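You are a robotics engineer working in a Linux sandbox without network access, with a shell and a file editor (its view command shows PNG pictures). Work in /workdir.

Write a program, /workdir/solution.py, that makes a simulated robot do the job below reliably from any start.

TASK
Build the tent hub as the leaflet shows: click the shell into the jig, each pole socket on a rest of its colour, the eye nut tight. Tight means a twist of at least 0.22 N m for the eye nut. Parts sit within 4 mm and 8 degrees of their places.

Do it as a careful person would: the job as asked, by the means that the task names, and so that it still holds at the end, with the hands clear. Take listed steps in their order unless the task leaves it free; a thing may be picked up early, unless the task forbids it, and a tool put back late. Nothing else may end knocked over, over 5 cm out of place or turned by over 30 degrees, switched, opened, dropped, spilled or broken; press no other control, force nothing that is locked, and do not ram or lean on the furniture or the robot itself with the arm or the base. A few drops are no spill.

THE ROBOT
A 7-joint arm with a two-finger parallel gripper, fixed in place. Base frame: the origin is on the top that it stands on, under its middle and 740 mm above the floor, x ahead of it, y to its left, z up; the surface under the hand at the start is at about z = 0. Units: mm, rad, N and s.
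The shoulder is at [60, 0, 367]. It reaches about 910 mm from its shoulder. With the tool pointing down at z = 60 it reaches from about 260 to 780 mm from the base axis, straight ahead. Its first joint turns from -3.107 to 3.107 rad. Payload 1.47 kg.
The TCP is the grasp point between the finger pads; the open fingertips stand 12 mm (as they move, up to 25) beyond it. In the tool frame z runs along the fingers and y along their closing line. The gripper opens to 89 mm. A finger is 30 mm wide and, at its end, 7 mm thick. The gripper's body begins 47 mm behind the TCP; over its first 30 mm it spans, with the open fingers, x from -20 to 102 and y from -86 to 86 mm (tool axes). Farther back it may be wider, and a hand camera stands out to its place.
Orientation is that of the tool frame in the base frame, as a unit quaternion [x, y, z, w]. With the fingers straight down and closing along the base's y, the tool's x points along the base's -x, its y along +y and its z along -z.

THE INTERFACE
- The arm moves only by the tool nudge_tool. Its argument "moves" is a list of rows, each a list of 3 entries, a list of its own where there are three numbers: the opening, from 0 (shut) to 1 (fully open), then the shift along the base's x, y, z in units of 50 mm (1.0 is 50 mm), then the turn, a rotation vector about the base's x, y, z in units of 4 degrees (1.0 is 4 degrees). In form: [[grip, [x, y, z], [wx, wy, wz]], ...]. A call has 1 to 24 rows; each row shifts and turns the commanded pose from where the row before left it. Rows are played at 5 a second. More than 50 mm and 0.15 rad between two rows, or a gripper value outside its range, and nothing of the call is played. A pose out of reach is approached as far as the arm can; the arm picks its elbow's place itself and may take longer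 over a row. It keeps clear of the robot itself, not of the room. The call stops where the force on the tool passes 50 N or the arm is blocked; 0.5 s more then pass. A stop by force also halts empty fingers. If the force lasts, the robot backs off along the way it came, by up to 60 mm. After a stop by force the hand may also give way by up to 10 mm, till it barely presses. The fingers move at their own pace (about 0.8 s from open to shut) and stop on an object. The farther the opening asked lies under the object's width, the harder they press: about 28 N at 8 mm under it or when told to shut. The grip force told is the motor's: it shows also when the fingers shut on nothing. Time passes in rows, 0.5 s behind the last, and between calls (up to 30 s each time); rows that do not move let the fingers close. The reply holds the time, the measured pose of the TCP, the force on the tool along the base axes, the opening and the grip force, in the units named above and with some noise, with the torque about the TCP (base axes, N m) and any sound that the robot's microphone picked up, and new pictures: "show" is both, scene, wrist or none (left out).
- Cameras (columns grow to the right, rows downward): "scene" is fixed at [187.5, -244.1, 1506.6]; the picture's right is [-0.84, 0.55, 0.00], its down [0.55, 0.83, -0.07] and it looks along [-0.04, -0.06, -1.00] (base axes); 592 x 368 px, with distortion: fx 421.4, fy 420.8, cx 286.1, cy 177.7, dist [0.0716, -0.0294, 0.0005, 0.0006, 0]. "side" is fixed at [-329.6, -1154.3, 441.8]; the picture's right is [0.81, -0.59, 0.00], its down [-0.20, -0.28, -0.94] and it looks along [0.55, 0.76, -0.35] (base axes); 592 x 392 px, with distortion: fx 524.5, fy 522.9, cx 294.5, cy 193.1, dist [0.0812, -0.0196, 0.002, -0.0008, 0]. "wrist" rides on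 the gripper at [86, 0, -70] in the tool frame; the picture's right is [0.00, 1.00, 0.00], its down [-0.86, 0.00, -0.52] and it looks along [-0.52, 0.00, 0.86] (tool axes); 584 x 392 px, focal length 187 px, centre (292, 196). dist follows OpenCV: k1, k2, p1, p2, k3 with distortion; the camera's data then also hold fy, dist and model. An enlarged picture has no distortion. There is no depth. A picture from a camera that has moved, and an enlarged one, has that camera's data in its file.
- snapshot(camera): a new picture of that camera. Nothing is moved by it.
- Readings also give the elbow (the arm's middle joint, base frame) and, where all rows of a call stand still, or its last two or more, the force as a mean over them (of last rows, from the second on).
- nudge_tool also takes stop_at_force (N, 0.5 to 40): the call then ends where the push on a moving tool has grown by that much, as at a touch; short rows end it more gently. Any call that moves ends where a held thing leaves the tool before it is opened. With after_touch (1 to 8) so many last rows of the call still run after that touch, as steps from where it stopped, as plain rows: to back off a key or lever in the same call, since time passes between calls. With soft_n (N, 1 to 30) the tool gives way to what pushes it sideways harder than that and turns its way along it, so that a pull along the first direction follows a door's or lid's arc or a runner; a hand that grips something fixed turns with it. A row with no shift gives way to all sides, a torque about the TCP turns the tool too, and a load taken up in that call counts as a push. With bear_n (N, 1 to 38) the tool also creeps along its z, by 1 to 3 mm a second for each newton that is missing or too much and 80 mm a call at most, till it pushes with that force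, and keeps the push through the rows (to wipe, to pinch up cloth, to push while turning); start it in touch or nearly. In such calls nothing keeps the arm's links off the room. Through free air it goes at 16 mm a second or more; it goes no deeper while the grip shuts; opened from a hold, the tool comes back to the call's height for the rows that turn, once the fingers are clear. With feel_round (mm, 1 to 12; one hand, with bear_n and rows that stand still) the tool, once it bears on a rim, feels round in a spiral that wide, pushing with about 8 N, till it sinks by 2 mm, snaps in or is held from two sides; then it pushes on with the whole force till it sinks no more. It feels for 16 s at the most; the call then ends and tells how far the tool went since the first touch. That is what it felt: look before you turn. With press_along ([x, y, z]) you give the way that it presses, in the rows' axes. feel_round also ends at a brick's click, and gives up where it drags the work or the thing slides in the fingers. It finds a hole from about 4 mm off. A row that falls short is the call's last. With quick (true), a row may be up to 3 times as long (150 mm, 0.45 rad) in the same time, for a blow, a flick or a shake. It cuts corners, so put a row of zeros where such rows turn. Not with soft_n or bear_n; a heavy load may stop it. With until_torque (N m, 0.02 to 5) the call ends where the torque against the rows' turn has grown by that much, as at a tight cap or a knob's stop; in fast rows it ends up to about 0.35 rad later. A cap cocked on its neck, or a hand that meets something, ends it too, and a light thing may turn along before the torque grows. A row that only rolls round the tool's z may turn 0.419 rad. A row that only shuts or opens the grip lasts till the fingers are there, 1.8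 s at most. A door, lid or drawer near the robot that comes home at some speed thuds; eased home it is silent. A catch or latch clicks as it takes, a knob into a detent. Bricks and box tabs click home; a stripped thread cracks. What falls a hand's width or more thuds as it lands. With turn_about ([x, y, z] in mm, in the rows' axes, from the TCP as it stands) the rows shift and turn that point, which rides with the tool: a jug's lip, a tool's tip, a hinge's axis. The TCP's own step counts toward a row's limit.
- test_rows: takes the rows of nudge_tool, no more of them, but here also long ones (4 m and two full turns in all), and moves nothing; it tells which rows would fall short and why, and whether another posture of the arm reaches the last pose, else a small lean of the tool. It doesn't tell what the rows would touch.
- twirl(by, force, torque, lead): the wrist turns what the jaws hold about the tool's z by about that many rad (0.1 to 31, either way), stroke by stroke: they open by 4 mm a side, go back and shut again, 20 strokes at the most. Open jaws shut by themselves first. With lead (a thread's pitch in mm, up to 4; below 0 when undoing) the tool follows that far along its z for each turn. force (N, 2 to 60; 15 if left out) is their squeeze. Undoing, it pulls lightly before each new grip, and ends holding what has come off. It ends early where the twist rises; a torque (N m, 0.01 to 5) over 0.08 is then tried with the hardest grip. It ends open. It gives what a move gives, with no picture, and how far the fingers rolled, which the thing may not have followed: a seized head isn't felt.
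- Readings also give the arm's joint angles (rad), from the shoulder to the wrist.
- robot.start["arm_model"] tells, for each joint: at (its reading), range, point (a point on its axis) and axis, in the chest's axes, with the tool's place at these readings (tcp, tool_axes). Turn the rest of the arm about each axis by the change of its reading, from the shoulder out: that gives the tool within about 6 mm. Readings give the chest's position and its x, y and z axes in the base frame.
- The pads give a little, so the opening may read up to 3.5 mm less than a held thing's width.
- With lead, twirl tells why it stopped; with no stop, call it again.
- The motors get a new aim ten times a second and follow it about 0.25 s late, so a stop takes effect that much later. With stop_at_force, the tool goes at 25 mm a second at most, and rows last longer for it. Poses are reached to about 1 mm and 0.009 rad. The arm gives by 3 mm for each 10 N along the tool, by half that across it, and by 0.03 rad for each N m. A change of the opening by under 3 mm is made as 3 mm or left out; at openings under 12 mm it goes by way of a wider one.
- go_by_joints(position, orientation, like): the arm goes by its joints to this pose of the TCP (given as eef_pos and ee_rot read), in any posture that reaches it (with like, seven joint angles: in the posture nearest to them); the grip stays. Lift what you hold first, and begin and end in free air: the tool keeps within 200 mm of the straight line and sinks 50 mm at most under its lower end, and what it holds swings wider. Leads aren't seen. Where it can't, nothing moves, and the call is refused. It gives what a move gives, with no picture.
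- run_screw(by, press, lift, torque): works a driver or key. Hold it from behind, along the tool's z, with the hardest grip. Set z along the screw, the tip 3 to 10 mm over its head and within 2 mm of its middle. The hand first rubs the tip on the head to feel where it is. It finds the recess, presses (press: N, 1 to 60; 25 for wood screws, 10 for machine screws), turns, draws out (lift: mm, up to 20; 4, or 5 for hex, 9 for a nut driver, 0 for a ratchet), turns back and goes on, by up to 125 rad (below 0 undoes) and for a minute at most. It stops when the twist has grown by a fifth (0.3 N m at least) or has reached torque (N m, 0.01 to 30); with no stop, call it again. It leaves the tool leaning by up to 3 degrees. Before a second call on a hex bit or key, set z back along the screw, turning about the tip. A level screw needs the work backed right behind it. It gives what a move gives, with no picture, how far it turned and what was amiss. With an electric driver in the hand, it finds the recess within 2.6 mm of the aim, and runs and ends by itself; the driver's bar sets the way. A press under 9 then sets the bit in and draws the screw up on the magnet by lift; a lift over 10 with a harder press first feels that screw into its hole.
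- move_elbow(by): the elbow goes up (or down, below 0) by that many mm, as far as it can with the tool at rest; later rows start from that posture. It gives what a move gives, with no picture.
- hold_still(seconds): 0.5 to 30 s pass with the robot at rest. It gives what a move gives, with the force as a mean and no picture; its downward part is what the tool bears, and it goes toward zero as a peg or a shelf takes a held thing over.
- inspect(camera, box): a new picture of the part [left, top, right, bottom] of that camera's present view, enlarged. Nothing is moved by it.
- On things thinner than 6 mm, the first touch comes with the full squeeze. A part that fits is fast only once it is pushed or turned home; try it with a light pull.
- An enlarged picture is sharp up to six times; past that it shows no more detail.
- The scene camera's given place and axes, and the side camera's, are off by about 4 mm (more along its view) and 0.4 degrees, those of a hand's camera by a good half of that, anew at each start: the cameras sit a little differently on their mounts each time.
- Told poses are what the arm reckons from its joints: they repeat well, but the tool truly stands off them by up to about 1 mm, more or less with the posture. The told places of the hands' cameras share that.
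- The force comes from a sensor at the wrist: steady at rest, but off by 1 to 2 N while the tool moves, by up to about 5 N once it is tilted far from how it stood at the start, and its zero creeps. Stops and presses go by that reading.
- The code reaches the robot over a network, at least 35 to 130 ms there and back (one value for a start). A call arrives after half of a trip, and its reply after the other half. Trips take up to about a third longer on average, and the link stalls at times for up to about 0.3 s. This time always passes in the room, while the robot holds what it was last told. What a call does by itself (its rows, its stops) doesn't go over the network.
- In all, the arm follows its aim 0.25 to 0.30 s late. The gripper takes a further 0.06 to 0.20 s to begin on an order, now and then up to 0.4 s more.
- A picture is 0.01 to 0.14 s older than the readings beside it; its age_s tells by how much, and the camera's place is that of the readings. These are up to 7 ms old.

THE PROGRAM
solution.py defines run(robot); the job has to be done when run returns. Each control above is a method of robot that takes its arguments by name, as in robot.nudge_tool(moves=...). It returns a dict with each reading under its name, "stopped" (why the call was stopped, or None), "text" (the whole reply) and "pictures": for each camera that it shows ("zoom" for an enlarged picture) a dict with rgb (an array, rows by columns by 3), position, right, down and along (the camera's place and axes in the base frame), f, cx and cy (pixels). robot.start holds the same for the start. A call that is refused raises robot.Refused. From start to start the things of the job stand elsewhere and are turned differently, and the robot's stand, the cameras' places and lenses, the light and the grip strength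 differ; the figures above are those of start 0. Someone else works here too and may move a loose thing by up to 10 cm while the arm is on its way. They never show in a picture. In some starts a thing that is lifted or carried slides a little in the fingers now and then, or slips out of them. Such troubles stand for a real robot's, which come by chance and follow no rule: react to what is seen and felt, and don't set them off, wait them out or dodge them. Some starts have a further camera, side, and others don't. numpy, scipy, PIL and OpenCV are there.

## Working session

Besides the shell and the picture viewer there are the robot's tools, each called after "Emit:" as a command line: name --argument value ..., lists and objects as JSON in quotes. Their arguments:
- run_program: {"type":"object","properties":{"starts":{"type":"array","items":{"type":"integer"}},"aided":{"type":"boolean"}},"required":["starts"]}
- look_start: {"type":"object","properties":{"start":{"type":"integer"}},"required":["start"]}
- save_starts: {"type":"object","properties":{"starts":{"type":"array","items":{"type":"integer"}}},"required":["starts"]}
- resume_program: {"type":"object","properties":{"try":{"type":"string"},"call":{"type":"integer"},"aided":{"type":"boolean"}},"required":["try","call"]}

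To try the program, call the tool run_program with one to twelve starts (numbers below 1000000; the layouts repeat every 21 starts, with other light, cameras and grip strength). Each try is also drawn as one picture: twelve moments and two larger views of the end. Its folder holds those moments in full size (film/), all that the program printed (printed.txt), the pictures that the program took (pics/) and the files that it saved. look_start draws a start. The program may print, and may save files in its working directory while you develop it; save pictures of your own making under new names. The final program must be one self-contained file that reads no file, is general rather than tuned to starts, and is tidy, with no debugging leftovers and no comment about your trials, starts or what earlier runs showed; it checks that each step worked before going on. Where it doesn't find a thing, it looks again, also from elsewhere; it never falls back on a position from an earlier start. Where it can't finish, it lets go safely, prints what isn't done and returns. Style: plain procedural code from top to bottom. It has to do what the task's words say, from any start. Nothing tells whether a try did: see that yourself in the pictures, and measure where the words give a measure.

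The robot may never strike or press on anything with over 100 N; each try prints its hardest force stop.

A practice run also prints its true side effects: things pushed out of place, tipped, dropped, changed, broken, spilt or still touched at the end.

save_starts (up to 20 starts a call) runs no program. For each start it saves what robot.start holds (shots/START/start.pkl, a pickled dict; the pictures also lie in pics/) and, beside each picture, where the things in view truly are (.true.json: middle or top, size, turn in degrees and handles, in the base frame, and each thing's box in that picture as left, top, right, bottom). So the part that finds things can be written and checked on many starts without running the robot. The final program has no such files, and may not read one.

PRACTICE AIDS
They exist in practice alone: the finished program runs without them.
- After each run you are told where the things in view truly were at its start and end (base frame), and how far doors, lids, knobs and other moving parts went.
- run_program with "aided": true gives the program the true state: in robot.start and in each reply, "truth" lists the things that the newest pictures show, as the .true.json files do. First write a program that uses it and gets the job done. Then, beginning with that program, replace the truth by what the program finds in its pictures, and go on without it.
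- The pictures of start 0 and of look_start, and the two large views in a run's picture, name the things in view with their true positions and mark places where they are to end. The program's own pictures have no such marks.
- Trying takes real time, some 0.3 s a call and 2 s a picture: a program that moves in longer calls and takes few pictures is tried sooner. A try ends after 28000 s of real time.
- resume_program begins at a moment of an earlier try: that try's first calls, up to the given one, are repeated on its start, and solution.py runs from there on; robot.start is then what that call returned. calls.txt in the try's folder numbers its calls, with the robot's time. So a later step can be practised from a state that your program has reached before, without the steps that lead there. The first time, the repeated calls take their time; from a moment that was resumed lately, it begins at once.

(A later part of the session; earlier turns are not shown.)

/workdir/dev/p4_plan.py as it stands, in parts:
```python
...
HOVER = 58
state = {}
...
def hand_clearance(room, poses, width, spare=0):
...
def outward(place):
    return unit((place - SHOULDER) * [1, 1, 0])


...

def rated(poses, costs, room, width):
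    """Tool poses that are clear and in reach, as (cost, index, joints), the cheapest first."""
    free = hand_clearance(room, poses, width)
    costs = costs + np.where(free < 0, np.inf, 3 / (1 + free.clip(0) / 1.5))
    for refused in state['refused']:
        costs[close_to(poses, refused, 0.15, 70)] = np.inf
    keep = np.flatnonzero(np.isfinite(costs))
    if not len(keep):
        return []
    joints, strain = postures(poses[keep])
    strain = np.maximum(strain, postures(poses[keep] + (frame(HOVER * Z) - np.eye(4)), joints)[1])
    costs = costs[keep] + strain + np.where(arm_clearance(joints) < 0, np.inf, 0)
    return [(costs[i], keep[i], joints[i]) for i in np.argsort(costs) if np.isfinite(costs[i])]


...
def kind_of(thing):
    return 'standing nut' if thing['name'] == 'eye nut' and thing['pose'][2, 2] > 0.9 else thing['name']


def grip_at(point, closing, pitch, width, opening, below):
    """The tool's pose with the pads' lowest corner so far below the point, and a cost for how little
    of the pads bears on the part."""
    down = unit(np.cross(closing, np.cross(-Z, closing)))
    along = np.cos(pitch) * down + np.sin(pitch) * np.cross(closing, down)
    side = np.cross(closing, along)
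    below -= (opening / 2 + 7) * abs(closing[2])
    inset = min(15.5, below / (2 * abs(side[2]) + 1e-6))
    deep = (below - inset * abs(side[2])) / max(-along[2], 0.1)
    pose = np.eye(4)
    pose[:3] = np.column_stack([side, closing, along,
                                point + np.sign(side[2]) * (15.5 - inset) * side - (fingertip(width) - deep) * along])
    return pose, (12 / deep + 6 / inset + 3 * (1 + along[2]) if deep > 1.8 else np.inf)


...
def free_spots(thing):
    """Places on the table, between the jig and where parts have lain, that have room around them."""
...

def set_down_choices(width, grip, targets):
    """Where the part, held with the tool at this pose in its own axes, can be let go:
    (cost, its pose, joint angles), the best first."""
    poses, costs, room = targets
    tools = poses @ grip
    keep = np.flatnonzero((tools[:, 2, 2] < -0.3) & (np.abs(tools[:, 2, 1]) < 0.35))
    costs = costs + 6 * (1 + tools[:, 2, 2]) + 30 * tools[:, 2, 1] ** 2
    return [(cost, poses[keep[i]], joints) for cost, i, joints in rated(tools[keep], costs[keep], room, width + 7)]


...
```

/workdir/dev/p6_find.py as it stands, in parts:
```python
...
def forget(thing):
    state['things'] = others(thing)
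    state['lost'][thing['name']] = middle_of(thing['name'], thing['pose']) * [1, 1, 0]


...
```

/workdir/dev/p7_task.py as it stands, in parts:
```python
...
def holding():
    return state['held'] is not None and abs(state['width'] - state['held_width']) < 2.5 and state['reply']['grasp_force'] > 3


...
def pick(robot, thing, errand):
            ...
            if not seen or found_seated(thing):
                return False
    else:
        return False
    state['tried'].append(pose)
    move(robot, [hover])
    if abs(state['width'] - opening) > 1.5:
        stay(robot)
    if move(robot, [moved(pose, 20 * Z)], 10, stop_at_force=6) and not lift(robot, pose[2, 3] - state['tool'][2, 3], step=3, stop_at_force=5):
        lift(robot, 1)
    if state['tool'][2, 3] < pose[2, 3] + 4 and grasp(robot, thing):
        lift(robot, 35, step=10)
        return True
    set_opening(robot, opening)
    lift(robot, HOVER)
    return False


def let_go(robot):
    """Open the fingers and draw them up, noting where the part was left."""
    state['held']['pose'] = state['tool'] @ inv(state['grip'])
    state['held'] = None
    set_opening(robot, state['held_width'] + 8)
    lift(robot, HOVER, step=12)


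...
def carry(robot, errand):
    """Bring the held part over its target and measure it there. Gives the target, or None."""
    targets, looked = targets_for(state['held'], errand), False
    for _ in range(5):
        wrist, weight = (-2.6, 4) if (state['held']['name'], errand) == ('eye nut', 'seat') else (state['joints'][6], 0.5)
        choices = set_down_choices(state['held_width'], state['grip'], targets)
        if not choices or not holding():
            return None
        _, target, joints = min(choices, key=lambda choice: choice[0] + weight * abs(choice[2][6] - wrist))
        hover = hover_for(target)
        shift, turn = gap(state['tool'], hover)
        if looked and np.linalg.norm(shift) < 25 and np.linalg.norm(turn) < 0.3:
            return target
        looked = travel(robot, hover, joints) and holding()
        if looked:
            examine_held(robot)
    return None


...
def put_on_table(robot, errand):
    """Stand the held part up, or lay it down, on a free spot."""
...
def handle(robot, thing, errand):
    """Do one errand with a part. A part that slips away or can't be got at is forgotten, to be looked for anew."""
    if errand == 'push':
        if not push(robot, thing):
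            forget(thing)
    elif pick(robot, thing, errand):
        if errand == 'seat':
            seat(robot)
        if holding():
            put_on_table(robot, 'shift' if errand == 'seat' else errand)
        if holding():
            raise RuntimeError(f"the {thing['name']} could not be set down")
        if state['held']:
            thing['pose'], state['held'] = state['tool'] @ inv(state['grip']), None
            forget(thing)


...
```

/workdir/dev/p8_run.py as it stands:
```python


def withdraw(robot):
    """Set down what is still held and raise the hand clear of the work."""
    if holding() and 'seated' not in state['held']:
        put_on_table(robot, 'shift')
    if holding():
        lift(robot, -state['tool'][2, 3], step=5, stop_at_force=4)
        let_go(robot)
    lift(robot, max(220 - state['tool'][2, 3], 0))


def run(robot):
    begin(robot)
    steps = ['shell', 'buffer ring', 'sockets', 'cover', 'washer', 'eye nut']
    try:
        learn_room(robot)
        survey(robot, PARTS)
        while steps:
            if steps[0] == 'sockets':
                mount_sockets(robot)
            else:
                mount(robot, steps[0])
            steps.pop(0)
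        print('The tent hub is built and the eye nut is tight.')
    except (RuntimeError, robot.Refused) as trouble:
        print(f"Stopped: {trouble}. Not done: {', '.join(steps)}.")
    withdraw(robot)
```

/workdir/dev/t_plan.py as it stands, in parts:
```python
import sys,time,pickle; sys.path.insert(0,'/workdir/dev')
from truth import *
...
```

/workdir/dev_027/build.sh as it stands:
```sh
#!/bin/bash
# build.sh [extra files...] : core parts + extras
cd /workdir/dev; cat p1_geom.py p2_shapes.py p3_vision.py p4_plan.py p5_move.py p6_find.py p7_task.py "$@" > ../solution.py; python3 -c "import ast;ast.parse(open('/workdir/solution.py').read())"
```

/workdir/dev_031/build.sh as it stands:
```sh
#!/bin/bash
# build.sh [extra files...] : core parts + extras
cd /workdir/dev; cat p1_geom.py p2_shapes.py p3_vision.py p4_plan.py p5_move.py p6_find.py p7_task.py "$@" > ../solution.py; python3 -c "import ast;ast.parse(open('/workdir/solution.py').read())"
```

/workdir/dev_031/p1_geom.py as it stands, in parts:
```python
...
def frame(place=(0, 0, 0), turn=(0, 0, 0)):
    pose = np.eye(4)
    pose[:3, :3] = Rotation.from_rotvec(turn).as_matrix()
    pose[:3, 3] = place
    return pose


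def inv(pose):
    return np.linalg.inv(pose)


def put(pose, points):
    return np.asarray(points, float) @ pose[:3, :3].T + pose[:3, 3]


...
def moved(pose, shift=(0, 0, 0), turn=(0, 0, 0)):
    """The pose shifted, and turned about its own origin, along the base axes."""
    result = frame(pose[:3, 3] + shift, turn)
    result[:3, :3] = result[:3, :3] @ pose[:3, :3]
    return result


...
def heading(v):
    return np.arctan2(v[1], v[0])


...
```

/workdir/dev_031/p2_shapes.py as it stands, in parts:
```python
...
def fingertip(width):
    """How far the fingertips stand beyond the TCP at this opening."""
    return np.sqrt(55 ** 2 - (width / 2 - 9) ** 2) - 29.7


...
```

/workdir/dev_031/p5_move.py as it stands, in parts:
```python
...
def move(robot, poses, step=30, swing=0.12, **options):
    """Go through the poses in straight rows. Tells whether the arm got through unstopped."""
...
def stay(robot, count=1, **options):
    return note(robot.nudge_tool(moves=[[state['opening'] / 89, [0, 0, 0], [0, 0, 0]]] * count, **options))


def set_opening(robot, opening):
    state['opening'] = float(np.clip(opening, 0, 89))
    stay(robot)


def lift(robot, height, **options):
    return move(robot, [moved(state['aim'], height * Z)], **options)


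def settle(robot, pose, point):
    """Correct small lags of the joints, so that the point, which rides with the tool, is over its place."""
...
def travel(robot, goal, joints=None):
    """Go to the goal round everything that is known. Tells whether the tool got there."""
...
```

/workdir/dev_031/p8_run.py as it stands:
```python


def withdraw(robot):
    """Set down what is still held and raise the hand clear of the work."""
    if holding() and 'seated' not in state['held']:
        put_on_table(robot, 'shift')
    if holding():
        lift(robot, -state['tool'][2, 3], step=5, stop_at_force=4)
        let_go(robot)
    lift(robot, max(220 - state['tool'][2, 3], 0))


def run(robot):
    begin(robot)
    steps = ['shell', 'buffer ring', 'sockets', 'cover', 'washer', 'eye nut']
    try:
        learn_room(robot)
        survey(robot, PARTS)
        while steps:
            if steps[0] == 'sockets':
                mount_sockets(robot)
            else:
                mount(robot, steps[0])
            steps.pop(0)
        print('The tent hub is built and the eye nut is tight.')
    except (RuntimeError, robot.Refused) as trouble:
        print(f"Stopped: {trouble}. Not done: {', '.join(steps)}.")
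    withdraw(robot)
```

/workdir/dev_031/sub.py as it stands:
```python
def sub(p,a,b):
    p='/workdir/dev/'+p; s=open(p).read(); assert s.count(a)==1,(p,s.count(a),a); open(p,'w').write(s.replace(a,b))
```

```bash
cd /workdir; for d in runs/03[0-7]_start*; do if grep -q "pick eye nut stand True" $d/trace.txt 2>/dev/null; then echo "== $d"; awk '/plan_pick eye nut stand/{p=$0} /pick eye nut stand True/{print p; on=1} /CHECKPOINT/{on=0} on&&/held thing left|examine_held|set_down/{print}' $d/trace.txt | cut -c1-210; fi; done
```

```text
== runs/030_start0
  > plan_pick eye nut stand cost 5.3 [  -9.7 -567.7   28.2] tilt 56.0 yaw -90.0 op 50.8 (0.6s)
  > examine_held eye nut True [11.5  0.2 40.7] change [0.1 0.1 0.2] turn [-0. -0.  0.] q [0.5  0.58 0.56] (0.1s)
  > examine_held  TRUE d [0.5 1.1 0.4] tool [-0.6 -1.1  0. ] tilt 3 tooltilt 42 (0.1s)
  > set_down left -0.5 part [  40.2 -536.4    0.7] tilt 6.1 yaw -140.1 target [  39.8 -536.1    1.3] tilt 6.0 yaw -140.0 (0.0s)
== runs/031_start23
  > plan_pick eye nut stand cost 7.0 [ 534.5 -302.4   29.3] tilt 48.0 yaw -56.5 op 50.8 (0.9s)
  > examine_held eye nut True [15.4  1.1 38.7] change [0.5 1.1 0.6] turn [-0.3 -0.4  2.3] q [0.47 0.48 0.64 0.52] (0.1s)
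  > set_down left -0.0 part [ 542.5 -312.9    2.5] tilt 12.2 yaw 160.0 target [ 542.4 -312.4    2.5] tilt 12.0 yaw 160.0 (0.0s)
== runs/031_start28
  > plan_pick eye nut stand cost 5.4 [  90.7 -583.    27.1] tilt 60.0 yaw 18.4 op 50.8 (0.9s)
  > examine_held eye nut True [10.3 -0.2 42.4] change [ 0.9 -0.1  0.9] turn [ 0.  0. -0.] q [0.37 0.52 0.58 0.54] (0.1s)
  > set_down left 0.1 part [ 131.6 -512.6    0.1] tilt 0.2 yaw -100.0 target [ 131.4 -512.4    0. ] tilt 0.0 yaw -100.0 (0.0s)
== runs/031_start34
  > plan_pick eye nut stand cost 6.1 [603.1 173.8  28. ] tilt 56.0 yaw 11.2 op 50.8 (0.7s)
260 go_by   t434 [622.6 166.2  70.5] F [1.4, 0.2, 0.6] T -0.02 w 0.9 2.2 [ 0.49  0.91 -0.12  2.21  0.21 -0.83  0.18] the held thing left the tool; the commanded pose is now the  stopped: the held thing left the
  > plan_pick eye nut stand cost 5.8 [620.8 110.1  27. ] tilt 60.0 yaw -10.1 op 50.8 (0.9s)
  > examine_held eye nut True [ 9.6 -0.1 42.3] change [ 0.2 -0.1  0.2] turn [ 0.  0. -0.] q [0.6  0.6  0.64 0.64] (0.1s)
  > set_down left 0.1 part [660.7 149.3   0.1] tilt 0.2 yaw -160.0 target [660.7 148.3   0. ] tilt 0.0 yaw -160.0 (0.0s)
== runs/035_start25
  > plan_pick eye nut stand cost 6.0 [ 317.2 -149.3   30. ] tilt 40.0 yaw 34.0 op 50.8 (1.0s)
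  > examine_held eye nut True [-18.4   0.   35.6] change [-1.2  0.   0.9] turn [ 0.   0.1 -0. ] q [0.54 0.58 0.58 0.34] (0.2s)
  > set_down left -0.3 part [457.3 136.2   0.9] tilt 5.8 yaw 120.1 target [456.6 135.9   1.3] tilt 6.0 yaw 120.0 (0.0s)
== runs/036_start35
  > plan_pick eye nut stand cost 8.7 [ 536.8 -305.8   28.5] tilt 28.0 yaw 151.8 op 50.8 (1.4s)
  > examine_held eye nut True [-24.4  -0.   30.1] change [-2.8 -0.   1.2] turn [ 0. -0. -0.] q [0.35 0.45 0.49 0.41] (0.2s)
  > set_down left -3.5 part [ 540.8 -308.7   -1. ] tilt 12.0 yaw -40.3 target [ 541.2 -308.4    2.5] tilt 12.0 yaw -40.0 (0.0s)
== runs/037_start26
  > plan_pick eye nut stand cost 6.1 [ 164.7 -442.4   27.1] tilt 60.0 yaw 16.3 op 50.8 (1.6s)
  > examine_held eye nut True [10.7 -0.1 42.9] change [ 0.9 -0.1  0.9] turn [ 0.  0. -0.] q [0.38 0.61 0.62 0.59] (0.2s)
  > set_down left -0.2 part [-142.2 -422.6   -0.2] tilt 0.2 yaw -140.0 target [-142.3 -422.5    0. ] tilt 0.0 yaw -140.0 (0.0s)
== runs/037_start32
  > plan_pick eye nut stand cost 5.9 [ 383.9 -234.2   30.1] tilt 40.0 yaw -25.6 op 50.8 (1.3s)
266 go_by   t542 [ 428.9 -301.7   91.5] F [0.4, -0.5, -0.6] T -0.02 w 0.0 22.8 [-0.85  0.43  0.14  2.29 -0.09  0.34 -0.24] the held thing left the tool; the commanded pose is now the  stopped: the held thing le
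  > plan_pick eye nut stand cost 10.7 [ 364.6 -308.7   28. ] tilt 60.0 yaw 30.2 op 50.8 (4.4s)
  > examine_held eye nut True [ 9.4  6.  43. ] change [0.9 0.3 1. ] turn [ 0. -0. -0.] q [0.37 0.57 0.6  0.54] (0.2s)
  > set_down left -0.3 part [ 436.8 -311.1   -0.3] tilt 0.1 yaw -60.1 target [ 436.6 -310.9    0. ] tilt 0.0 yaw -60.0 (0.0s)
== runs/037_start36
  > plan_pick eye nut stand cost 6.2 [ 402.1 -700.1   30. ] tilt 40.0 yaw 166.9 op 50.8 (0.9s)
  > examine_held eye nut True [-19.    0.   35.6] change [-1.4 -0.   0.6] turn [ 0.  -0.1  0.1] q [0.58 0.63 0.64 0.43] (0.2s)
  > set_down left -1.2 part [ 173.7 -477.7   -1.2] tilt 0.3 yaw -100.1 target [ 173.7 -477.9    0. ] tilt 0.0 yaw -100.0 (0.0s)
== runs/037_start37
  > plan_pick eye nut stand cost 8.7 [ 662.5 -357.6   30. ] tilt 40.0 yaw 65.7 op 50.8 (2.3s)
  > examine_held eye nut True [-17.1  -5.3  34. ] change [ 0.  -0.   0.1] turn [-0.   0.1  0. ] q [0.58 0.58 0.6  0.49] (0.2s)
  > set_down left -0.2 part [ 434.4 -321.8    1. ] tilt 5.9 yaw 59.8 target [ 433.8 -321.4    1.3] tilt 6.0 yaw 60.0 (0.0s)
== runs/037_start38
  > plan_pick eye nut stand cost 13.7 [ 388.6 -228.1   30.2] tilt 28.0 yaw 72.6 op 50.8 (3.0s)
  > examine_held eye nut True [-22.5  -5.6  30. ] change [-1.3 -0.1  0.6] turn [-0.  -0.1 -0.1] q [0.62 0.67 0.68 0.67] (0.2s)
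276 nudge 5 {'stop_at_force': 8} t521 [ 382.6 -348.3   50.1] F [-0.9, 0.4, 2.0] T -0.06 w 8.3 27.4  stopped in row 5: the held thing left the tool; the commande 
  > set_down left 13.3 part [ 387.7 -332.2   15.8] tilt 12.0 yaw 160.1 target [ 387.8 -332.1    2.5] tilt 12.0 yaw 160.0 (0.0s)
== runs/037_start51
  > plan_pick eye nut stand cost 6.0 [413.3 277.5  30.1] tilt 40.0 yaw 32.3 op 50.8 (1.2s)
  > examine_held eye nut True [-17.7   0.1  34.6] change [-0.   0.1 -0. ] turn [ 0.  0. -0.] q [0.44 0.45 0.46 0.47] (0.3s)
  > set_down left 0.5 part [403.3 271.1   1.7] tilt 6.0 yaw 119.8 target [403.  271.2   1.3] tilt 6.0 yaw 120.0 (0.0s)
```

```bash
cd /workdir; grep -n "eye nut" runs/037_start38/trace.txt | head -20; awk '/CHECKPOINT handle eye nut/{on=1} on{print}' runs/037_start38/trace.txt | head -50 | cut -c1-230
```

```text
20:  > adopt blue socket [377.5 -87.7   8.9] tilt 90.0 yaw 58.5 | red socket [235.   88.   16.9] tilt 89.9 yaw 64.2 | red socket [301.4  19.3  17. ] tilt 89.9 yaw -88.7 best left: [(-0.08, 'eye nut', array([ 375., -255.,   15.])), (-0.24, 'eye nut', array([103., -77.,  15.]))] (0.0s)
22:  > adopt blue socket [378.9  17.7  17. ] tilt 90.0 yaw 64.0 | blue socket [183.6 255.1   8.9] tilt 90.0 yaw 74.9 best left: [(-0.01, 'blue socket', array([481.,  97.,   9.])), (-0.02, 'eye nut', array([ 355., -224.,   15.]))] (0.0s)
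24:  > adopt  best left: [(-0.01, 'blue socket', array([481.,  97.,   9.])), (-0.02, 'eye nut', array([ 355., -224.,   15.]))] (0.0s)
26:  > adopt  best left: [(-0.01, 'blue socket', array([481.,  97.,   9.])), (-0.02, 'eye nut', array([ 355., -224.,   15.]))] (0.0s)
29:  > adopt washer [ 387.8 -332.1   -0.1] tilt 0.3 yaw -0.1 best left: [(-0.01, 'eye nut', array([ 398., -257.,   15.])), (-0.01, 'blue socket', array([481.,  97.,   9.]))] (0.0s)
31:  > adopt blue socket [482.7  94.4   9. ] tilt 89.9 yaw 12.4 | eye nut [ 382.1 -259.3   15.1] tilt 75.9 yaw 84.4 best left: [(-0.28, 'shell', array([223., 198.,  -0.])), (-0.28, 'shell', array([240., 210.,   0.]))] (0.0s)
308:  > refit eye nut q 0.27 [ 377.5 -257.4   15.1] tilt 75.9 yaw 73.4 moved [-4.6  1.9  0. ] (0.0s)
398:  > plan_pick eye nut stand cost 13.1 [ 385.3 -226.8   30.3] tilt 28.0 yaw 84.4 op 50.8 (3.4s)
399:CHECKPOINT handle eye nut call 261
400:  > plan_pick eye nut stand cost 13.1 [ 385.3 -226.8   30.3] tilt 28.0 yaw 84.4 op 50.8 (3.6s)
405:  > refit eye nut q 0.55 [ 373.8 -257.2   15. ] tilt 76.0 yaw 62.6 moved [-8.2  2.  -0.1] (0.7s)
406:  > plan_pick eye nut stand cost 13.7 [ 388.6 -228.1   30.2] tilt 28.0 yaw 72.6 op 50.8 (3.0s)
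412:  > pick eye nut stand True (7.6s)
417:  > examine_held eye nut True [-22.5  -5.6  30. ] change [-1.3 -0.1  0.6] turn [-0.  -0.1 -0.1] q [0.62 0.67 0.68 0.67] (0.2s)
430:  > locate eye nut mark -0.29 [ 458.5 -253.8   29.4] tilt 62.6 yaw 102.8 (16.1s)
433:  > adopt  best left: [(-0.18, 'eye nut', array([104., -94.,  15.])), (-0.21, 'eye nut', array([104., -78.,  15.]))] (0.0s)
435:  > adopt  best left: [(-0.18, 'eye nut', array([104., -94.,  15.])), (-0.19, 'eye nut', array([440., -15.,  15.]))] (0.0s)
437:  > adopt  best left: [(-0.17, 'eye nut', array([105., -82.,  15.])), (-0.18, 'eye nut', array([104., -94.,  15.]))] (0.0s)
439:  > adopt  best left: [(-0.17, 'eye nut', array([105., -82.,  15.])), (-0.18, 'eye nut', array([104., -94.,  15.]))] (0.0s)
442:  > adopt  best left: [(-0.17, 'eye nut', array([105., -82.,  15.])), (-0.18, 'eye nut', array([104., -94.,  15.]))] (0.0s)
CHECKPOINT handle eye nut call 261
  > plan_pick eye nut stand cost 13.1 [ 385.3 -226.8   30.3] tilt 28.0 yaw 84.4 op 50.8 (3.6s)
262 go_by   t496 [ 441.8 -161.1  114.1] F [0.0, 0.4, 0.4] T 0.01 w 37.6 0.0 [ 0.31  0.32 -0.62  2.44 -0.08  0.46 -0.05]  
263 go_by   t499 [ 386.  -227.    88.5] F [0.0, 0.3, 0.3] T -0.01 w 37.6 0.0 [ 0.64  0.58 -0.98  2.63 -0.09  0.09 -1.62]  
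264 nudge 1  t500 [ 386.3 -227.1   88.5] F [-0.1, 0.4, 0.2] T 0.01 w 50.8 0.0   mean force: [-0.02, 0.36, 0.36]
265 picture 67 wrist zoom 2.6
  > refit eye nut q 0.55 [ 373.8 -257.2   15. ] tilt 76.0 yaw 62.6 moved [-8.2  2.  -0.1] (0.7s)
  > plan_pick eye nut stand cost 13.7 [ 388.6 -228.1   30.2] tilt 28.0 yaw 72.6 op 50.8 (3.0s)
266 nudge 2  t505 [ 390.  -227.9   88.6] F [-0.2, 0.6, 0.4] T 0.02 w 50.8 0.0   
267 nudge 4 {'stop_at_force': 6} t507 [ 390.  -228.2   50.2] F [0.0, 0.1, 0.5] T 0.0 w 50.8 0.1   
268 nudge 7 {'stop_at_force': 5} t509 [ 390.  -228.1   31.4] F [0.0, 0.2, 0.6] T 0.01 w 50.8 0.0   
269 nudge 1  t510 [ 390.  -228.    31.4] F [0.1, 0.1, 0.6] T 0.01 w 38.4 27.4   mean force: [-0.06, 0.19, 0.52]
270 nudge 4  t511 [ 389.4 -228.3   65.6] F [0.1, 0.4, -0.4] T 0.0 w 38.4 27.5   
  > pick eye nut stand True (7.6s)
271 go_by   t514 [ 380.5 -296.1   75.5] F [-0.2, 0.5, 0.1] T 0.04 w 38.4 27.6 [-0.11  0.67 -0.54  2.02  0.08  0.89 -1.91]  
272 go_by   t516 [ 397.2 -286.1   84.2] F [-0.4, 0.3, 0.1] T -0.03 w 38.4 27.7 [-0.79  0.79 -0.04  1.66  0.26  1.35 -2.2 ]  
273 go_by   t517 [ 383.6 -348.    93.6] F [-0.4, -0.2, -0.2] T -0.04 w 38.4 28.5 [-1.48  1.05  0.4   1.5   0.44  1.47 -2.69]  
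274 picture 68 wrist zoom 4.3
  > examine_held eye nut True [-22.5  -5.6  30. ] change [-1.3 -0.1  0.6] turn [-0.  -0.1 -0.1] q [0.62 0.67 0.68 0.67] (0.2s)
275 nudge 1  t518 [ 382.8 -347.6   94.6] F [-0.5, -0.1, 0.0] T -0.07 w 38.4 28.2   
276 nudge 5 {'stop_at_force': 8} t521 [ 382.6 -348.3   50.1] F [-0.9, 0.4, 2.0] T -0.06 w 8.3 27.4  stopped in row 5: the held thing left the tool; the commande 
  > set_down left 13.3 part [ 387.7 -332.2   15.8] tilt 12.0 yaw 160.1 target [ 387.8 -332.1    2.5] tilt 12.0 yaw 160.0 (0.0s)
277 go_by   t524 [ 390.  -326.9  220.2] F [-0.1, 0.0, -0.4] T -0.01 w 8.0 27.6 [-0.78  0.13 -0.    2.22  0.01  0.8  -1.76]  
278 nudge 1  t526 [ 391.  -326.7  220.6] F [-0.2, 0.0, 0.4] T -0.01 w 88.7 0.0   mean force: [-0.27, 0.09, 0.39] | heard: thud
279 picture 69 wrist zoom 2.1
280 go_by   t529 [ 391.4 -326.5  220.5] F [-0.4, 0.2, 0.5] T 0.0 w 88.7 0.0 [-0.74  0.13 -0.03  2.21  0.01  0.8   0.  ]  heard: thud, thud
281 nudge 1  t530 [ 391.4 -326.5  220.3] F [-0.3, 0.1, 0.5] T 0.0 w 88.7 0.1   mean force: [-0.36, 0.13, 0.54]
282 picture 70 wrist zoom 2.1
283 go_by   t533 [ 390.1 -326.8  220.5] F [-0.2, 0.2, 0.5] T 0.0 w 88.7 0.1 [-0.73  0.13 -0.05  2.22  0.01  0.8   1.74]  
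284 nudge 1  t534 [ 390.1 -326.8  220.6] F [-0.3, 0.1, 0.7] T 0.0 w 88.7 0.1   mean force: [-0.2, 0.15, 0.6]
285 picture 71 wrist zoom 2.1
  > locate eye nut mark -0.29 [ 458.5 -253.8   29.4] tilt 62.6 yaw 102.8 (16.1s)
286 go_by   t553 [360.4 112.5 361. ] F [0.0, 0.3, 0.6] T 0.01 w 88.7 0.1 [ 0.34 -0.39  0.01  2.3   0.    1.4  -0.01]  
287 picture 72 wrist zoom 3.1
  > adopt  best left: [(-0.18, 'eye nut', array([104., -94.,  15.])), (-0.21, 'eye nut', array([104., -78.,  15.]))] (0.0s)
288 picture 73 wrist zoom 2.2
  > adopt  best left: [(-0.18, 'eye nut', array([104., -94.,  15.])), (-0.19, 'eye nut', array([440., -15.,  15.]))] (0.0s)
289 picture 74 wrist zoom 3.5
  > adopt  best left: [(-0.17, 'eye nut', array([105., -82.,  15.])), (-0.18, 'eye nut', array([104., -94.,  15.]))] (0.0s)
290 picture 75 wrist zoom 2.6
  > adopt  best left: [(-0.17, 'eye nut', array([105., -82.,  15.])), (-0.18, 'eye nut', array([104., -94.,  15.]))] (0.0s)
291 go_by   t566 [ 523.4 -114.3  360.1] F [-0.1, 0.4, 0.5] T 0.0 w 88.7 0.1 [-0.17  0.   -0.08  1.94  0.    1.2  -0.01]  
292 picture 76 wrist zoom 2.9
  > adopt  best left: [(-0.17, 'eye nut', array([105., -82.,  15.])), (-0.18, 'eye nut', array([104., -94.,  15.]))] (0.0s)
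293 picture 77 wrist zoom 2.5
  > adopt  best left: [(-0.17, 'eye nut', array([105., -82.,  15.])), (-0.18, 'eye nut', array([104., -94.,  15.]))] (0.0s)
294 go_by   t572 [ 604.4 -253.9  360.6] F [-0.2, 0.1, 0.4] T 0.0 w 88.7 0.1 [-0.42  0.15 -0.02  1.89  0.    0.71  0.  ]  
295 picture 78 wrist zoom 2.9
  > adopt  best left: [(-0.17, 'eye nut', array([105., -82.,  15.])), (-0.18, 'eye nut', array([104., -94.,  15.]))] (0.0s)
296 picture 79 wrist zoom 2.9
```

```bash
cd /workdir; cp -r dev dev_037; cd dev; cat sub.py; cat > /tmp/e1.py <<'E'
import sys; sys.path.insert(0,'/workdir/dev')
from sub import sub
sub('p4_plan.py',"""    inset = min(15.5, below / (2 * abs(side[2]) + 1e-6))
""","""    inset = min(15.5, below / (abs(side[2]) + np.sqrt(2 * abs(side[2] * along[2])) + 1e-6))
""")
sub('p4_plan.py',"def rated(poses, costs, room, width):","def rated(poses, costs, room, width, spare=0):")
sub('p4_plan.py',"    free = hand_clearance(room, poses, width)\n","    free = hand_clearance(room, poses, width, spare)\n")
sub('p4_plan.py',"def set_down_choices(width, grip, targets):","def set_down_choices(width, grip, targets, spare=0):")
sub('p4_plan.py',"rated(tools[keep], costs[keep], room, width + 7)]","rated(tools[keep], costs[keep], room, width + 7, spare)]")
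sub('p7_task.py',"""        choices = set_down_choices(state['held_width'], state['grip'], targets)
        if not choices""","""        choices = (set_down_choices(state['held_width'], state['grip'], targets)
                   or set_down_choices(state['held_width'], state['grip'], targets, -1 if errand == 'seat' else -4))
        if not choices""")
sub('p7_task.py',"""    if move(robot, [moved(pose, 20 * Z)], 10, stop_at_force=6) and not lift(robot, pose[2, 3] - state['tool'][2, 3], step=3, stop_at_force=5):
        lift(robot, 1)
""","""    above = moved(pose, 20 * Z)
    if move(robot, [above], 10, stop_at_force=6):
        settle(robot, above, above[:3, 3])
        sink = 5.5 * (kind_of(thing) == 'eye nut')  # its flat eye is taken with the fingertips right down on the table
        if not lift(robot, pose[2, 3] - sink - state['tool'][2, 3], step=2.5, stop_at_force=4):
            lift(robot, 1)
""")
sub('p7_task.py',"""    set_opening(robot, state['held_width'] + 8)
    lift(robot, HOVER, step=12)
""","""    set_opening(robot, state['width'] + 8)
    lift(robot, HOVER, step=12)


def put_aside(robot):
    \"\"\"Give up the part that was taken, to look for it anew. If it is still in the fingers, however it sits there,
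    it is first lowered over a free spot till it touches.\"\"\"
    thing, tool = state['held'], state['tool']
    if stay(robot)['grasp_force'] > 3 and state['width'] > 3:
        place = put(tool, fingertip(state['width']) * Z) * [1, 1, 0]
        for spot in free_spots(thing):
            turn = (heading(outward(spot)) - heading(outward(place))) * Z
            if travel(robot, frame(spot + max(100 - tool[2, 3], 0) * Z, turn) @ frame(-place) @ tool):
                break
        lift(robot, -state['tool'][2, 3], step=4, stop_at_force=4)
        let_go(robot)
    else:
        thing['pose'], state['held'] = tool @ inv(state['grip']), None
    forget(thing)
""")
sub('p7_task.py',"""        if holding():
            raise RuntimeError(f"the {thing['name']} could not be set down")
        if state['held']:
            thing['pose'], state['held'] = state['tool'] @ inv(state['grip']), None
            forget(thing)
""","""        if state['held']:
            put_aside(robot)
""")
sub('p8_run.py',"""    if holding() and 'seated' not in state['held']:
        put_on_table(robot, 'shift')
    if holding():
        lift(robot, -state['tool'][2, 3], step=5, stop_at_force=4)
        let_go(robot)
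""","""    if state['held']:
        put_aside(robot)
    set_opening(robot, max(state['opening'], state['width'] + 8))
""")
E
python3 /tmp/e1.py; cat /tmp/tp.sh; cat t_plan.py
```

```text
def sub(p,a,b):
    p='/workdir/dev/'+p; s=open(p).read(); assert s.count(a)==1,(p,s.count(a),a); open(p,'w').write(s.replace(a,b))
cd /workdir; export OMP_NUM_THREADS=1 OPENBLAS_NUM_THREADS=1
(python3 dev/t_plan.py 0 1 2 3 4 5 6 7 8 9 > /tmp/a.txt 2>&1 &  python3 dev/t_plan.py 10 11 12 13 14 15 16 17 18 19 > /tmp/b.txt 2>&1; wait); cat /tmp/a.txt /tmp/b.txt | awk '/LAYOUT|NONE|ROUTE|route|shift|stand|push|rror|File/ || ($0 ~ /op .. tilt (3[0-9]|[4-9][0-9])/)' | cut -c1-150
import sys,time,pickle; sys.path.insert(0,'/workdir/dev')
from truth import *
for f in ('p1_geom','p2_shapes','p3_vision','p4_plan'): exec(compile(open(f'/workdir/dev/{f}.py').read(),f,'exec'))
exec(open('/workdir/dev/tr.py').read())
def setup(L):
    s=pickle.load(open(f'/workdir/shots/{L}/start.pkl','rb'))
    state.update(arm=s['arm_model'],chest=frame(s['chest position']),refused=[],tried=[],held=None,width=60)
    state['things']=[dict(name='jig',pose=frame([*JIG[L][:2],0],JIG[L][2]*DEG*Z))]+[from_truth(t) for t in things(L)]+[dict(name='stand',pose=np.eye(4))]
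    lf=things_named('leaflet')[0]['pose']; jig=state['things'][0]['pose']
    d=[(jig[:3,:3]@around(a))@lf[:3,1] for a in SIXTHS]; o=np.argsort(d)
    state['rests']=['red socket' if i in o[:2] else 'blue socket' for i in range(6)]
    state['table']=[t['pose'][:3,3] for t in state['things'] if t['name'] in GRIPS]
def desc(p,j): return 'tilt %2.0f roll %3.0f j %s'%(np.degrees(np.arccos(-p[2,2])),np.degrees(np.arcsin(p[2,1])),np.array2string(j,precision=2,suppress_small=True))
_n=[0]
def go(goal,j,load):
    r=route(goal,j,load)
    if r is None:
        print('      NO ROUTE'); _n[0]+=1; pickle.dump((state,goal,j,load),open('/tmp/nr/%s_%d.pkl'%(L,_n[0]),'wb'))
    else:
        if len(r[1])>2 or r[0][-1][2,3]>200: print('      route legs %d h %.0f'%(len(r[1]),r[0][-1][2,3]),'held' if state['held'] else '')
    state.update(tool=goal,joints=j)
if __name__=='__main__':
  for L in map(int,sys.argv[1:]):
    setup(L); print('LAYOUT',L)
    p=state['things'][0]['pose'][:3,3]; a=heading(p-SHOULDER); state['tool']=frame(p+200*Z,a*Z)@frame(turn=np.pi*X); state['joints']=postures(state['tool'][None])[0][0]
    for name in ['shell','buffer ring','red socket','blue socket','cover','washer','eye nut']:
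        for attempt in range(12):
            left=[t for t in things_named(name) if not t.get('seated')]
            if not left: break
            t0=time.time()
            for errand in ('stand' if name=='eye nut' else 'seat','shift'):
                plan,t=min(((plan_pick(t,errand),t) for t in left),key=lambda x:x[0][0])
                if plan[0]<(14 if errand!='shift' and not t.get('shifted') else 1e9): break
            cost,pose,j,op=plan
            if pose is None:
                p=plan_push(t)
                if p is None: print('  ',name,'NONE',t['pose'][:3,3].round()); break
                d=(p[2]-p[0])[:3,3]; print('  %-11s push'%name,t['pose'][:3,3].round(),unit(d).round(2),'z %.0f'%p[0][2,3],desc(p[0],p[1])); t['pose']=moved(t['pose'],50*unit(d)); continue
            grip=inv(t['pose'])@pose; ch=set_down_choices(GRIPS[kind_of(t)][0],grip,targets_for(t,errand))[0]
            print('  %-11s %s r=%3.0f c %4.1f op %2.0f'%(name,errand,radius(pose[:3,3]),cost,op-GRIPS[name][0]),desc(pose,j),'| tilt %.0f cost %.1f  %.1fs'%(np.degrees(np.arccos(-(ch[1]@grip)[2,2])),ch[0],time.time()-t0))
            state['held']=None; state['width']=op; go(moved(pose,55*Z),j,np.zeros((1,3))); state['held']=t; state['tool']=moved(pose,35*Z); state['width']=GRIPS[name][0]
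            go(moved(ch[1]@grip,50*Z),ch[2],put(inv(grip),corners_of(name)))
            t['pose']=ch[1].copy(); state['held']=None
            if name=='buffer ring' and errand=='seat': t['pose'][2,3]=16
            if errand!='shift': t['seated']=True
            else: t['shifted']=True
```

```bash
mkdir -p /tmp/nr; cd /workdir; nproc; time bash /tmp/tp.sh
```

```text
2
LAYOUT 0
  red socket  shift r=246 c 10.8 op 12 tilt 35 roll  -0 j [-0.33  0.47 -0.39  2.64 -0.48  0.56 -0.33] | tilt 35 cost 1.2  2.3s
      route legs 3 h 136 held
  eye nut     stand r=605 c 13.2 op 12 tilt 28 roll  -0 j [-0.52  0.92 -0.46  1.96 -0.05 -0.02 -2.24] | tilt 64 cost 7.3  2.1s
LAYOUT 1
      route legs 3 h 66 held
  washer      seat r=807 c  7.6 op 12 tilt 35 roll   0 j [-0.35  1.41  0.11  0.89  0.05  0.24 -0.25] | tilt 35 cost 1.4  0.7s
  eye nut     stand r=688 c  7.2 op 12 tilt 56 roll   0 j [-1.07  1.32  0.52  1.71 -0.38 -0.58 -0.5 ] | tilt 42 cost 2.8  2.2s
LAYOUT 2
  eye nut     stand r=571 c  8.9 op 12 tilt 28 roll  -0 j [-0.07  0.86 -0.43  2.11  0.02 -0.15 -2.42] | tilt 64 cost 6.6  3.3s
LAYOUT 3
  eye nut     stand r=361 c 12.9 op 12 tilt 48 roll   0 j [ 0.39  0.78 -0.6   2.34 -0.56  0.63  2.58] | tilt 45 cost 5.2  2.7s
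LAYOUT 4
  red socket  shift r=613 c  8.3 op 12 tilt 14 roll  -0 j [-0.42  0.94 -0.2   1.58 -0.15  0.62 -1.52] | tilt 14 cost 0.2  2.4s
  eye nut     push [ 329. -168.   15.] [-0.97  0.22  0.  ] z 33 tilt 18 roll  -4 j [-0.47  0.45  0.01  2.46  0.01  0.54 -0.24]
  eye nut     stand r=285 c  7.2 op 12 tilt 40 roll  -0 j [ 0.15  0.57 -0.33  2.43 -0.41  0.74 -0.35] | tilt 58 cost 4.1  1.6s
LAYOUT 5
      NO ROUTE
      route legs 3 h 62 held
  eye nut     stand r=455 c  7.6 op 12 tilt 60 roll   0 j [-2.22  1.04  0.53  1.86  0.51  0.97 -2.5 ] | tilt 44 cost 1.7  3.1s
LAYOUT 6
  cover       seat r=827 c  6.1 op 12 tilt 42 roll   0 j [-0.62  1.51  0.02  0.78  0.01  0.12 -0.04] | tilt 42 cost 1.8  0.7s
  eye nut     stand r=527 c  7.2 op 12 tilt 40 roll  -0 j [-0.99  1.19  0.15  1.09  0.17  1.49  0.42] | tilt 64 cost 4.2  2.0s
LAYOUT 7
  eye nut     stand r=583 c  6.8 op 12 tilt 60 roll   0 j [-2.01  1.46  0.41  0.85  0.42  1.51 -2.31] | tilt 44 cost 1.7  2.1s
LAYOUT 8
  cover       seat r=823 c  5.9 op 12 tilt 42 roll   0 j [-0.27  1.48 -0.06  0.84 -0.02  0.09  0.11] | tilt 42 cost 1.8  0.6s
  eye nut     stand r=683 c  7.3 op 12 tilt 52 roll   0 j [-0.59  1.16  0.07  1.76 -0.07 -0.68 -0.06] | tilt 40 cost 3.9  1.6s
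LAYOUT 9
      route legs 3 h 64 held
  blue socket push [423. -23.   9.] [0.54 0.84 0.  ] z 28 tilt  0 roll   0 j [-0.26  0.42 -0.    2.68 -0.    0.04 -1.25]
  blue socket shift r=395 c 10.5 op 12 tilt 17 roll -10 j [-0.55  0.55  0.46  2.45  0.24  0.25 -1.35] | tilt 17 cost 1.2  1.9s
  eye nut     shift r=674 c  3.4 op 12 tilt  0 roll  -0 j [-0.13  1.15 -0.    1.14 -0.    0.86  0.98] | tilt 0 cost 1.4  2.4s
      route legs 3 h 106 held
  eye nut     stand r=447 c  7.2 op 12 tilt 40 roll  -0 j [0.6  0.98 0.03 1.49 0.04 1.37 0.09] | tilt 58 cost 4.1  1.5s
      route legs 3 h 80 held
LAYOUT 10
  blue socket seat r=180 c 13.4 op 12 tilt 36 roll -10 j [ 0.81  0.37  0.01  2.67  0.01  0.73 -0.29] | tilt 37 cost 2.4  0.7s
      route legs 3 h 123 held
  eye nut     stand r=796 c  7.8 op 12 tilt 40 roll  -0 j [ 0.02  1.41 -0.42  0.99 -0.16  0.21 -2.25] | tilt 58 cost 4.2  1.6s
LAYOUT 11
  eye nut     stand r=397 c  7.2 op 12 tilt 40 roll  -0 j [-0.55  0.84 -0.04  1.76 -0.06  1.23 -0.09] | tilt 58 cost 4.1  2.0s
LAYOUT 12
  buffer ring seat r=827 c  7.6 op 12 tilt 42 roll   0 j [-0.49  1.5   0.07  0.78  0.02  0.13 -0.13] | tilt 42 cost 2.2  0.8s
  blue socket seat r=181 c  6.2 op 12 tilt 35 roll   0 j [-1.01  0.35  0.43  2.85  0.68  0.49  0.16] | tilt 37 cost 1.7  1.3s
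  eye nut     stand r=622 c  6.8 op 12 tilt 56 roll   0 j [-0.56  1.14 -0.15  1.97  0.21 -0.91  0.16] | tilt 42 cost 2.8  1.6s
LAYOUT 13
      route legs 3 h 107 held
      route legs 3 h 94 
      route legs 3 h 62 held
  eye nut     push [591. 353.  15.] [-0.52  0.86  0.  ] z 35 tilt 36 roll  -3 j [ 0.64  0.93 -0.    1.94  0.   -0.36  0.09]
  eye nut     shift r=647 c  4.0 op 12 tilt  0 roll   0 j [0.71 1.04 0.   1.34 0.   0.76 1.74] | tilt 3 cost 1.6  2.0s
  eye nut     stand r=575 c  8.4 op 12 tilt 48 roll   0 j [ 0.52  1.   -0.15  2.18  0.15 -0.84  0.17] | tilt 44 cost 4.3  2.3s
LAYOUT 14
      route legs 3 h 122 held
      route legs 3 h 107 held
      route legs 3 h 94 
      route legs 3 h 116 held
  eye nut     push [ 864. -209.   15.] [-0.98 -0.17  0.  ] z 34 tilt 36 roll  -7 j [-0.39  1.56  0.33  0.57  0.23  0.58 -0.8 ]
  eye nut     push [ 815. -218.   15.] [-0.91 -0.42  0.  ] z 34 tilt 36 roll   3 j [-0.57  1.3   0.44  1.15  0.19  0.3  -1.15]
  eye nut     stand r=728 c  8.4 op 12 tilt 28 roll  -0 j [-0.    1.21 -0.34  1.19 -0.21  0.51 -1.92] | tilt 64 cost 6.5  1.4s
LAYOUT 15
  eye nut     stand r=780 c  7.5 op 12 tilt 40 roll  -0 j [-1.4   1.5   0.44  0.72  0.32  0.68  1.71] | tilt 64 cost 4.0  1.6s
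      route legs 3 h 80 held
LAYOUT 16
  washer      seat r=806 c  7.5 op 12 tilt 35 roll   0 j [-0.58  1.4   0.07  0.91  0.03  0.22 -0.16] | tilt 35 cost 1.4  0.7s
  eye nut     stand r=701 c  9.9 op 12 tilt 40 roll  -0 j [-0.19  1.45 -0.38  0.73 -0.34  1.11 -1.24] | tilt 59 cost 5.1  2.5s
LAYOUT 17
  eye nut     shift r=401 c  3.1 op 12 tilt  0 roll  -0 j [-0.61  0.51 -0.    2.46 -0.    0.17 -1.71] | tilt 0 cost 1.0  3.4s
  eye nut     stand r=478 c  7.1 op 12 tilt 40 roll  -0 j [-0.83  1.08  0.02  1.29  0.02  1.47  0.05] | tilt 58 cost 4.1  1.8s
      route legs 3 h 80 held
LAYOUT 18
  blue socket push [167. 244.   9.] [ 0.14 -0.99  0.  ] z 39 tilt  0 roll   0 j [ 1.26  0.35 -0.    2.74 -0.    0.05  1.12]
  blue socket shift r=198 c 17.0 op  6 tilt 43 roll  10 j [-0.23  0.45  0.44  2.86  1.39  0.54  0.12] | tilt 43 cost 2.8  1.7s
  eye nut     stand r=645 c  6.8 op 12 tilt 56 roll   0 j [ 0.72  1.19 -0.29  1.88  0.33 -0.8   0.27] | tilt 42 cost 2.8  1.7s
LAYOUT 19
  red socket  shift r=180 c  9.5 op 12 tilt 42 roll   0 j [-1.21  0.48  0.18  2.63  0.25  0.74  0.14] | tilt 42 cost 1.6  2.4s
  eye nut     stand r=483 c  7.1 op 12 tilt 40 roll  -0 j [-1.21  0.97  0.22  1.56  0.26  1.19  0.53] | tilt 58 cost 4.1  2.2s
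      route legs 3 h 65 held
real	4m37.569s
user	8m48.087s
sys	0m13.631s
```

```bash
cd /workdir; dev/build.sh p8_run.py hooks.py
```

```text
(no output)
```

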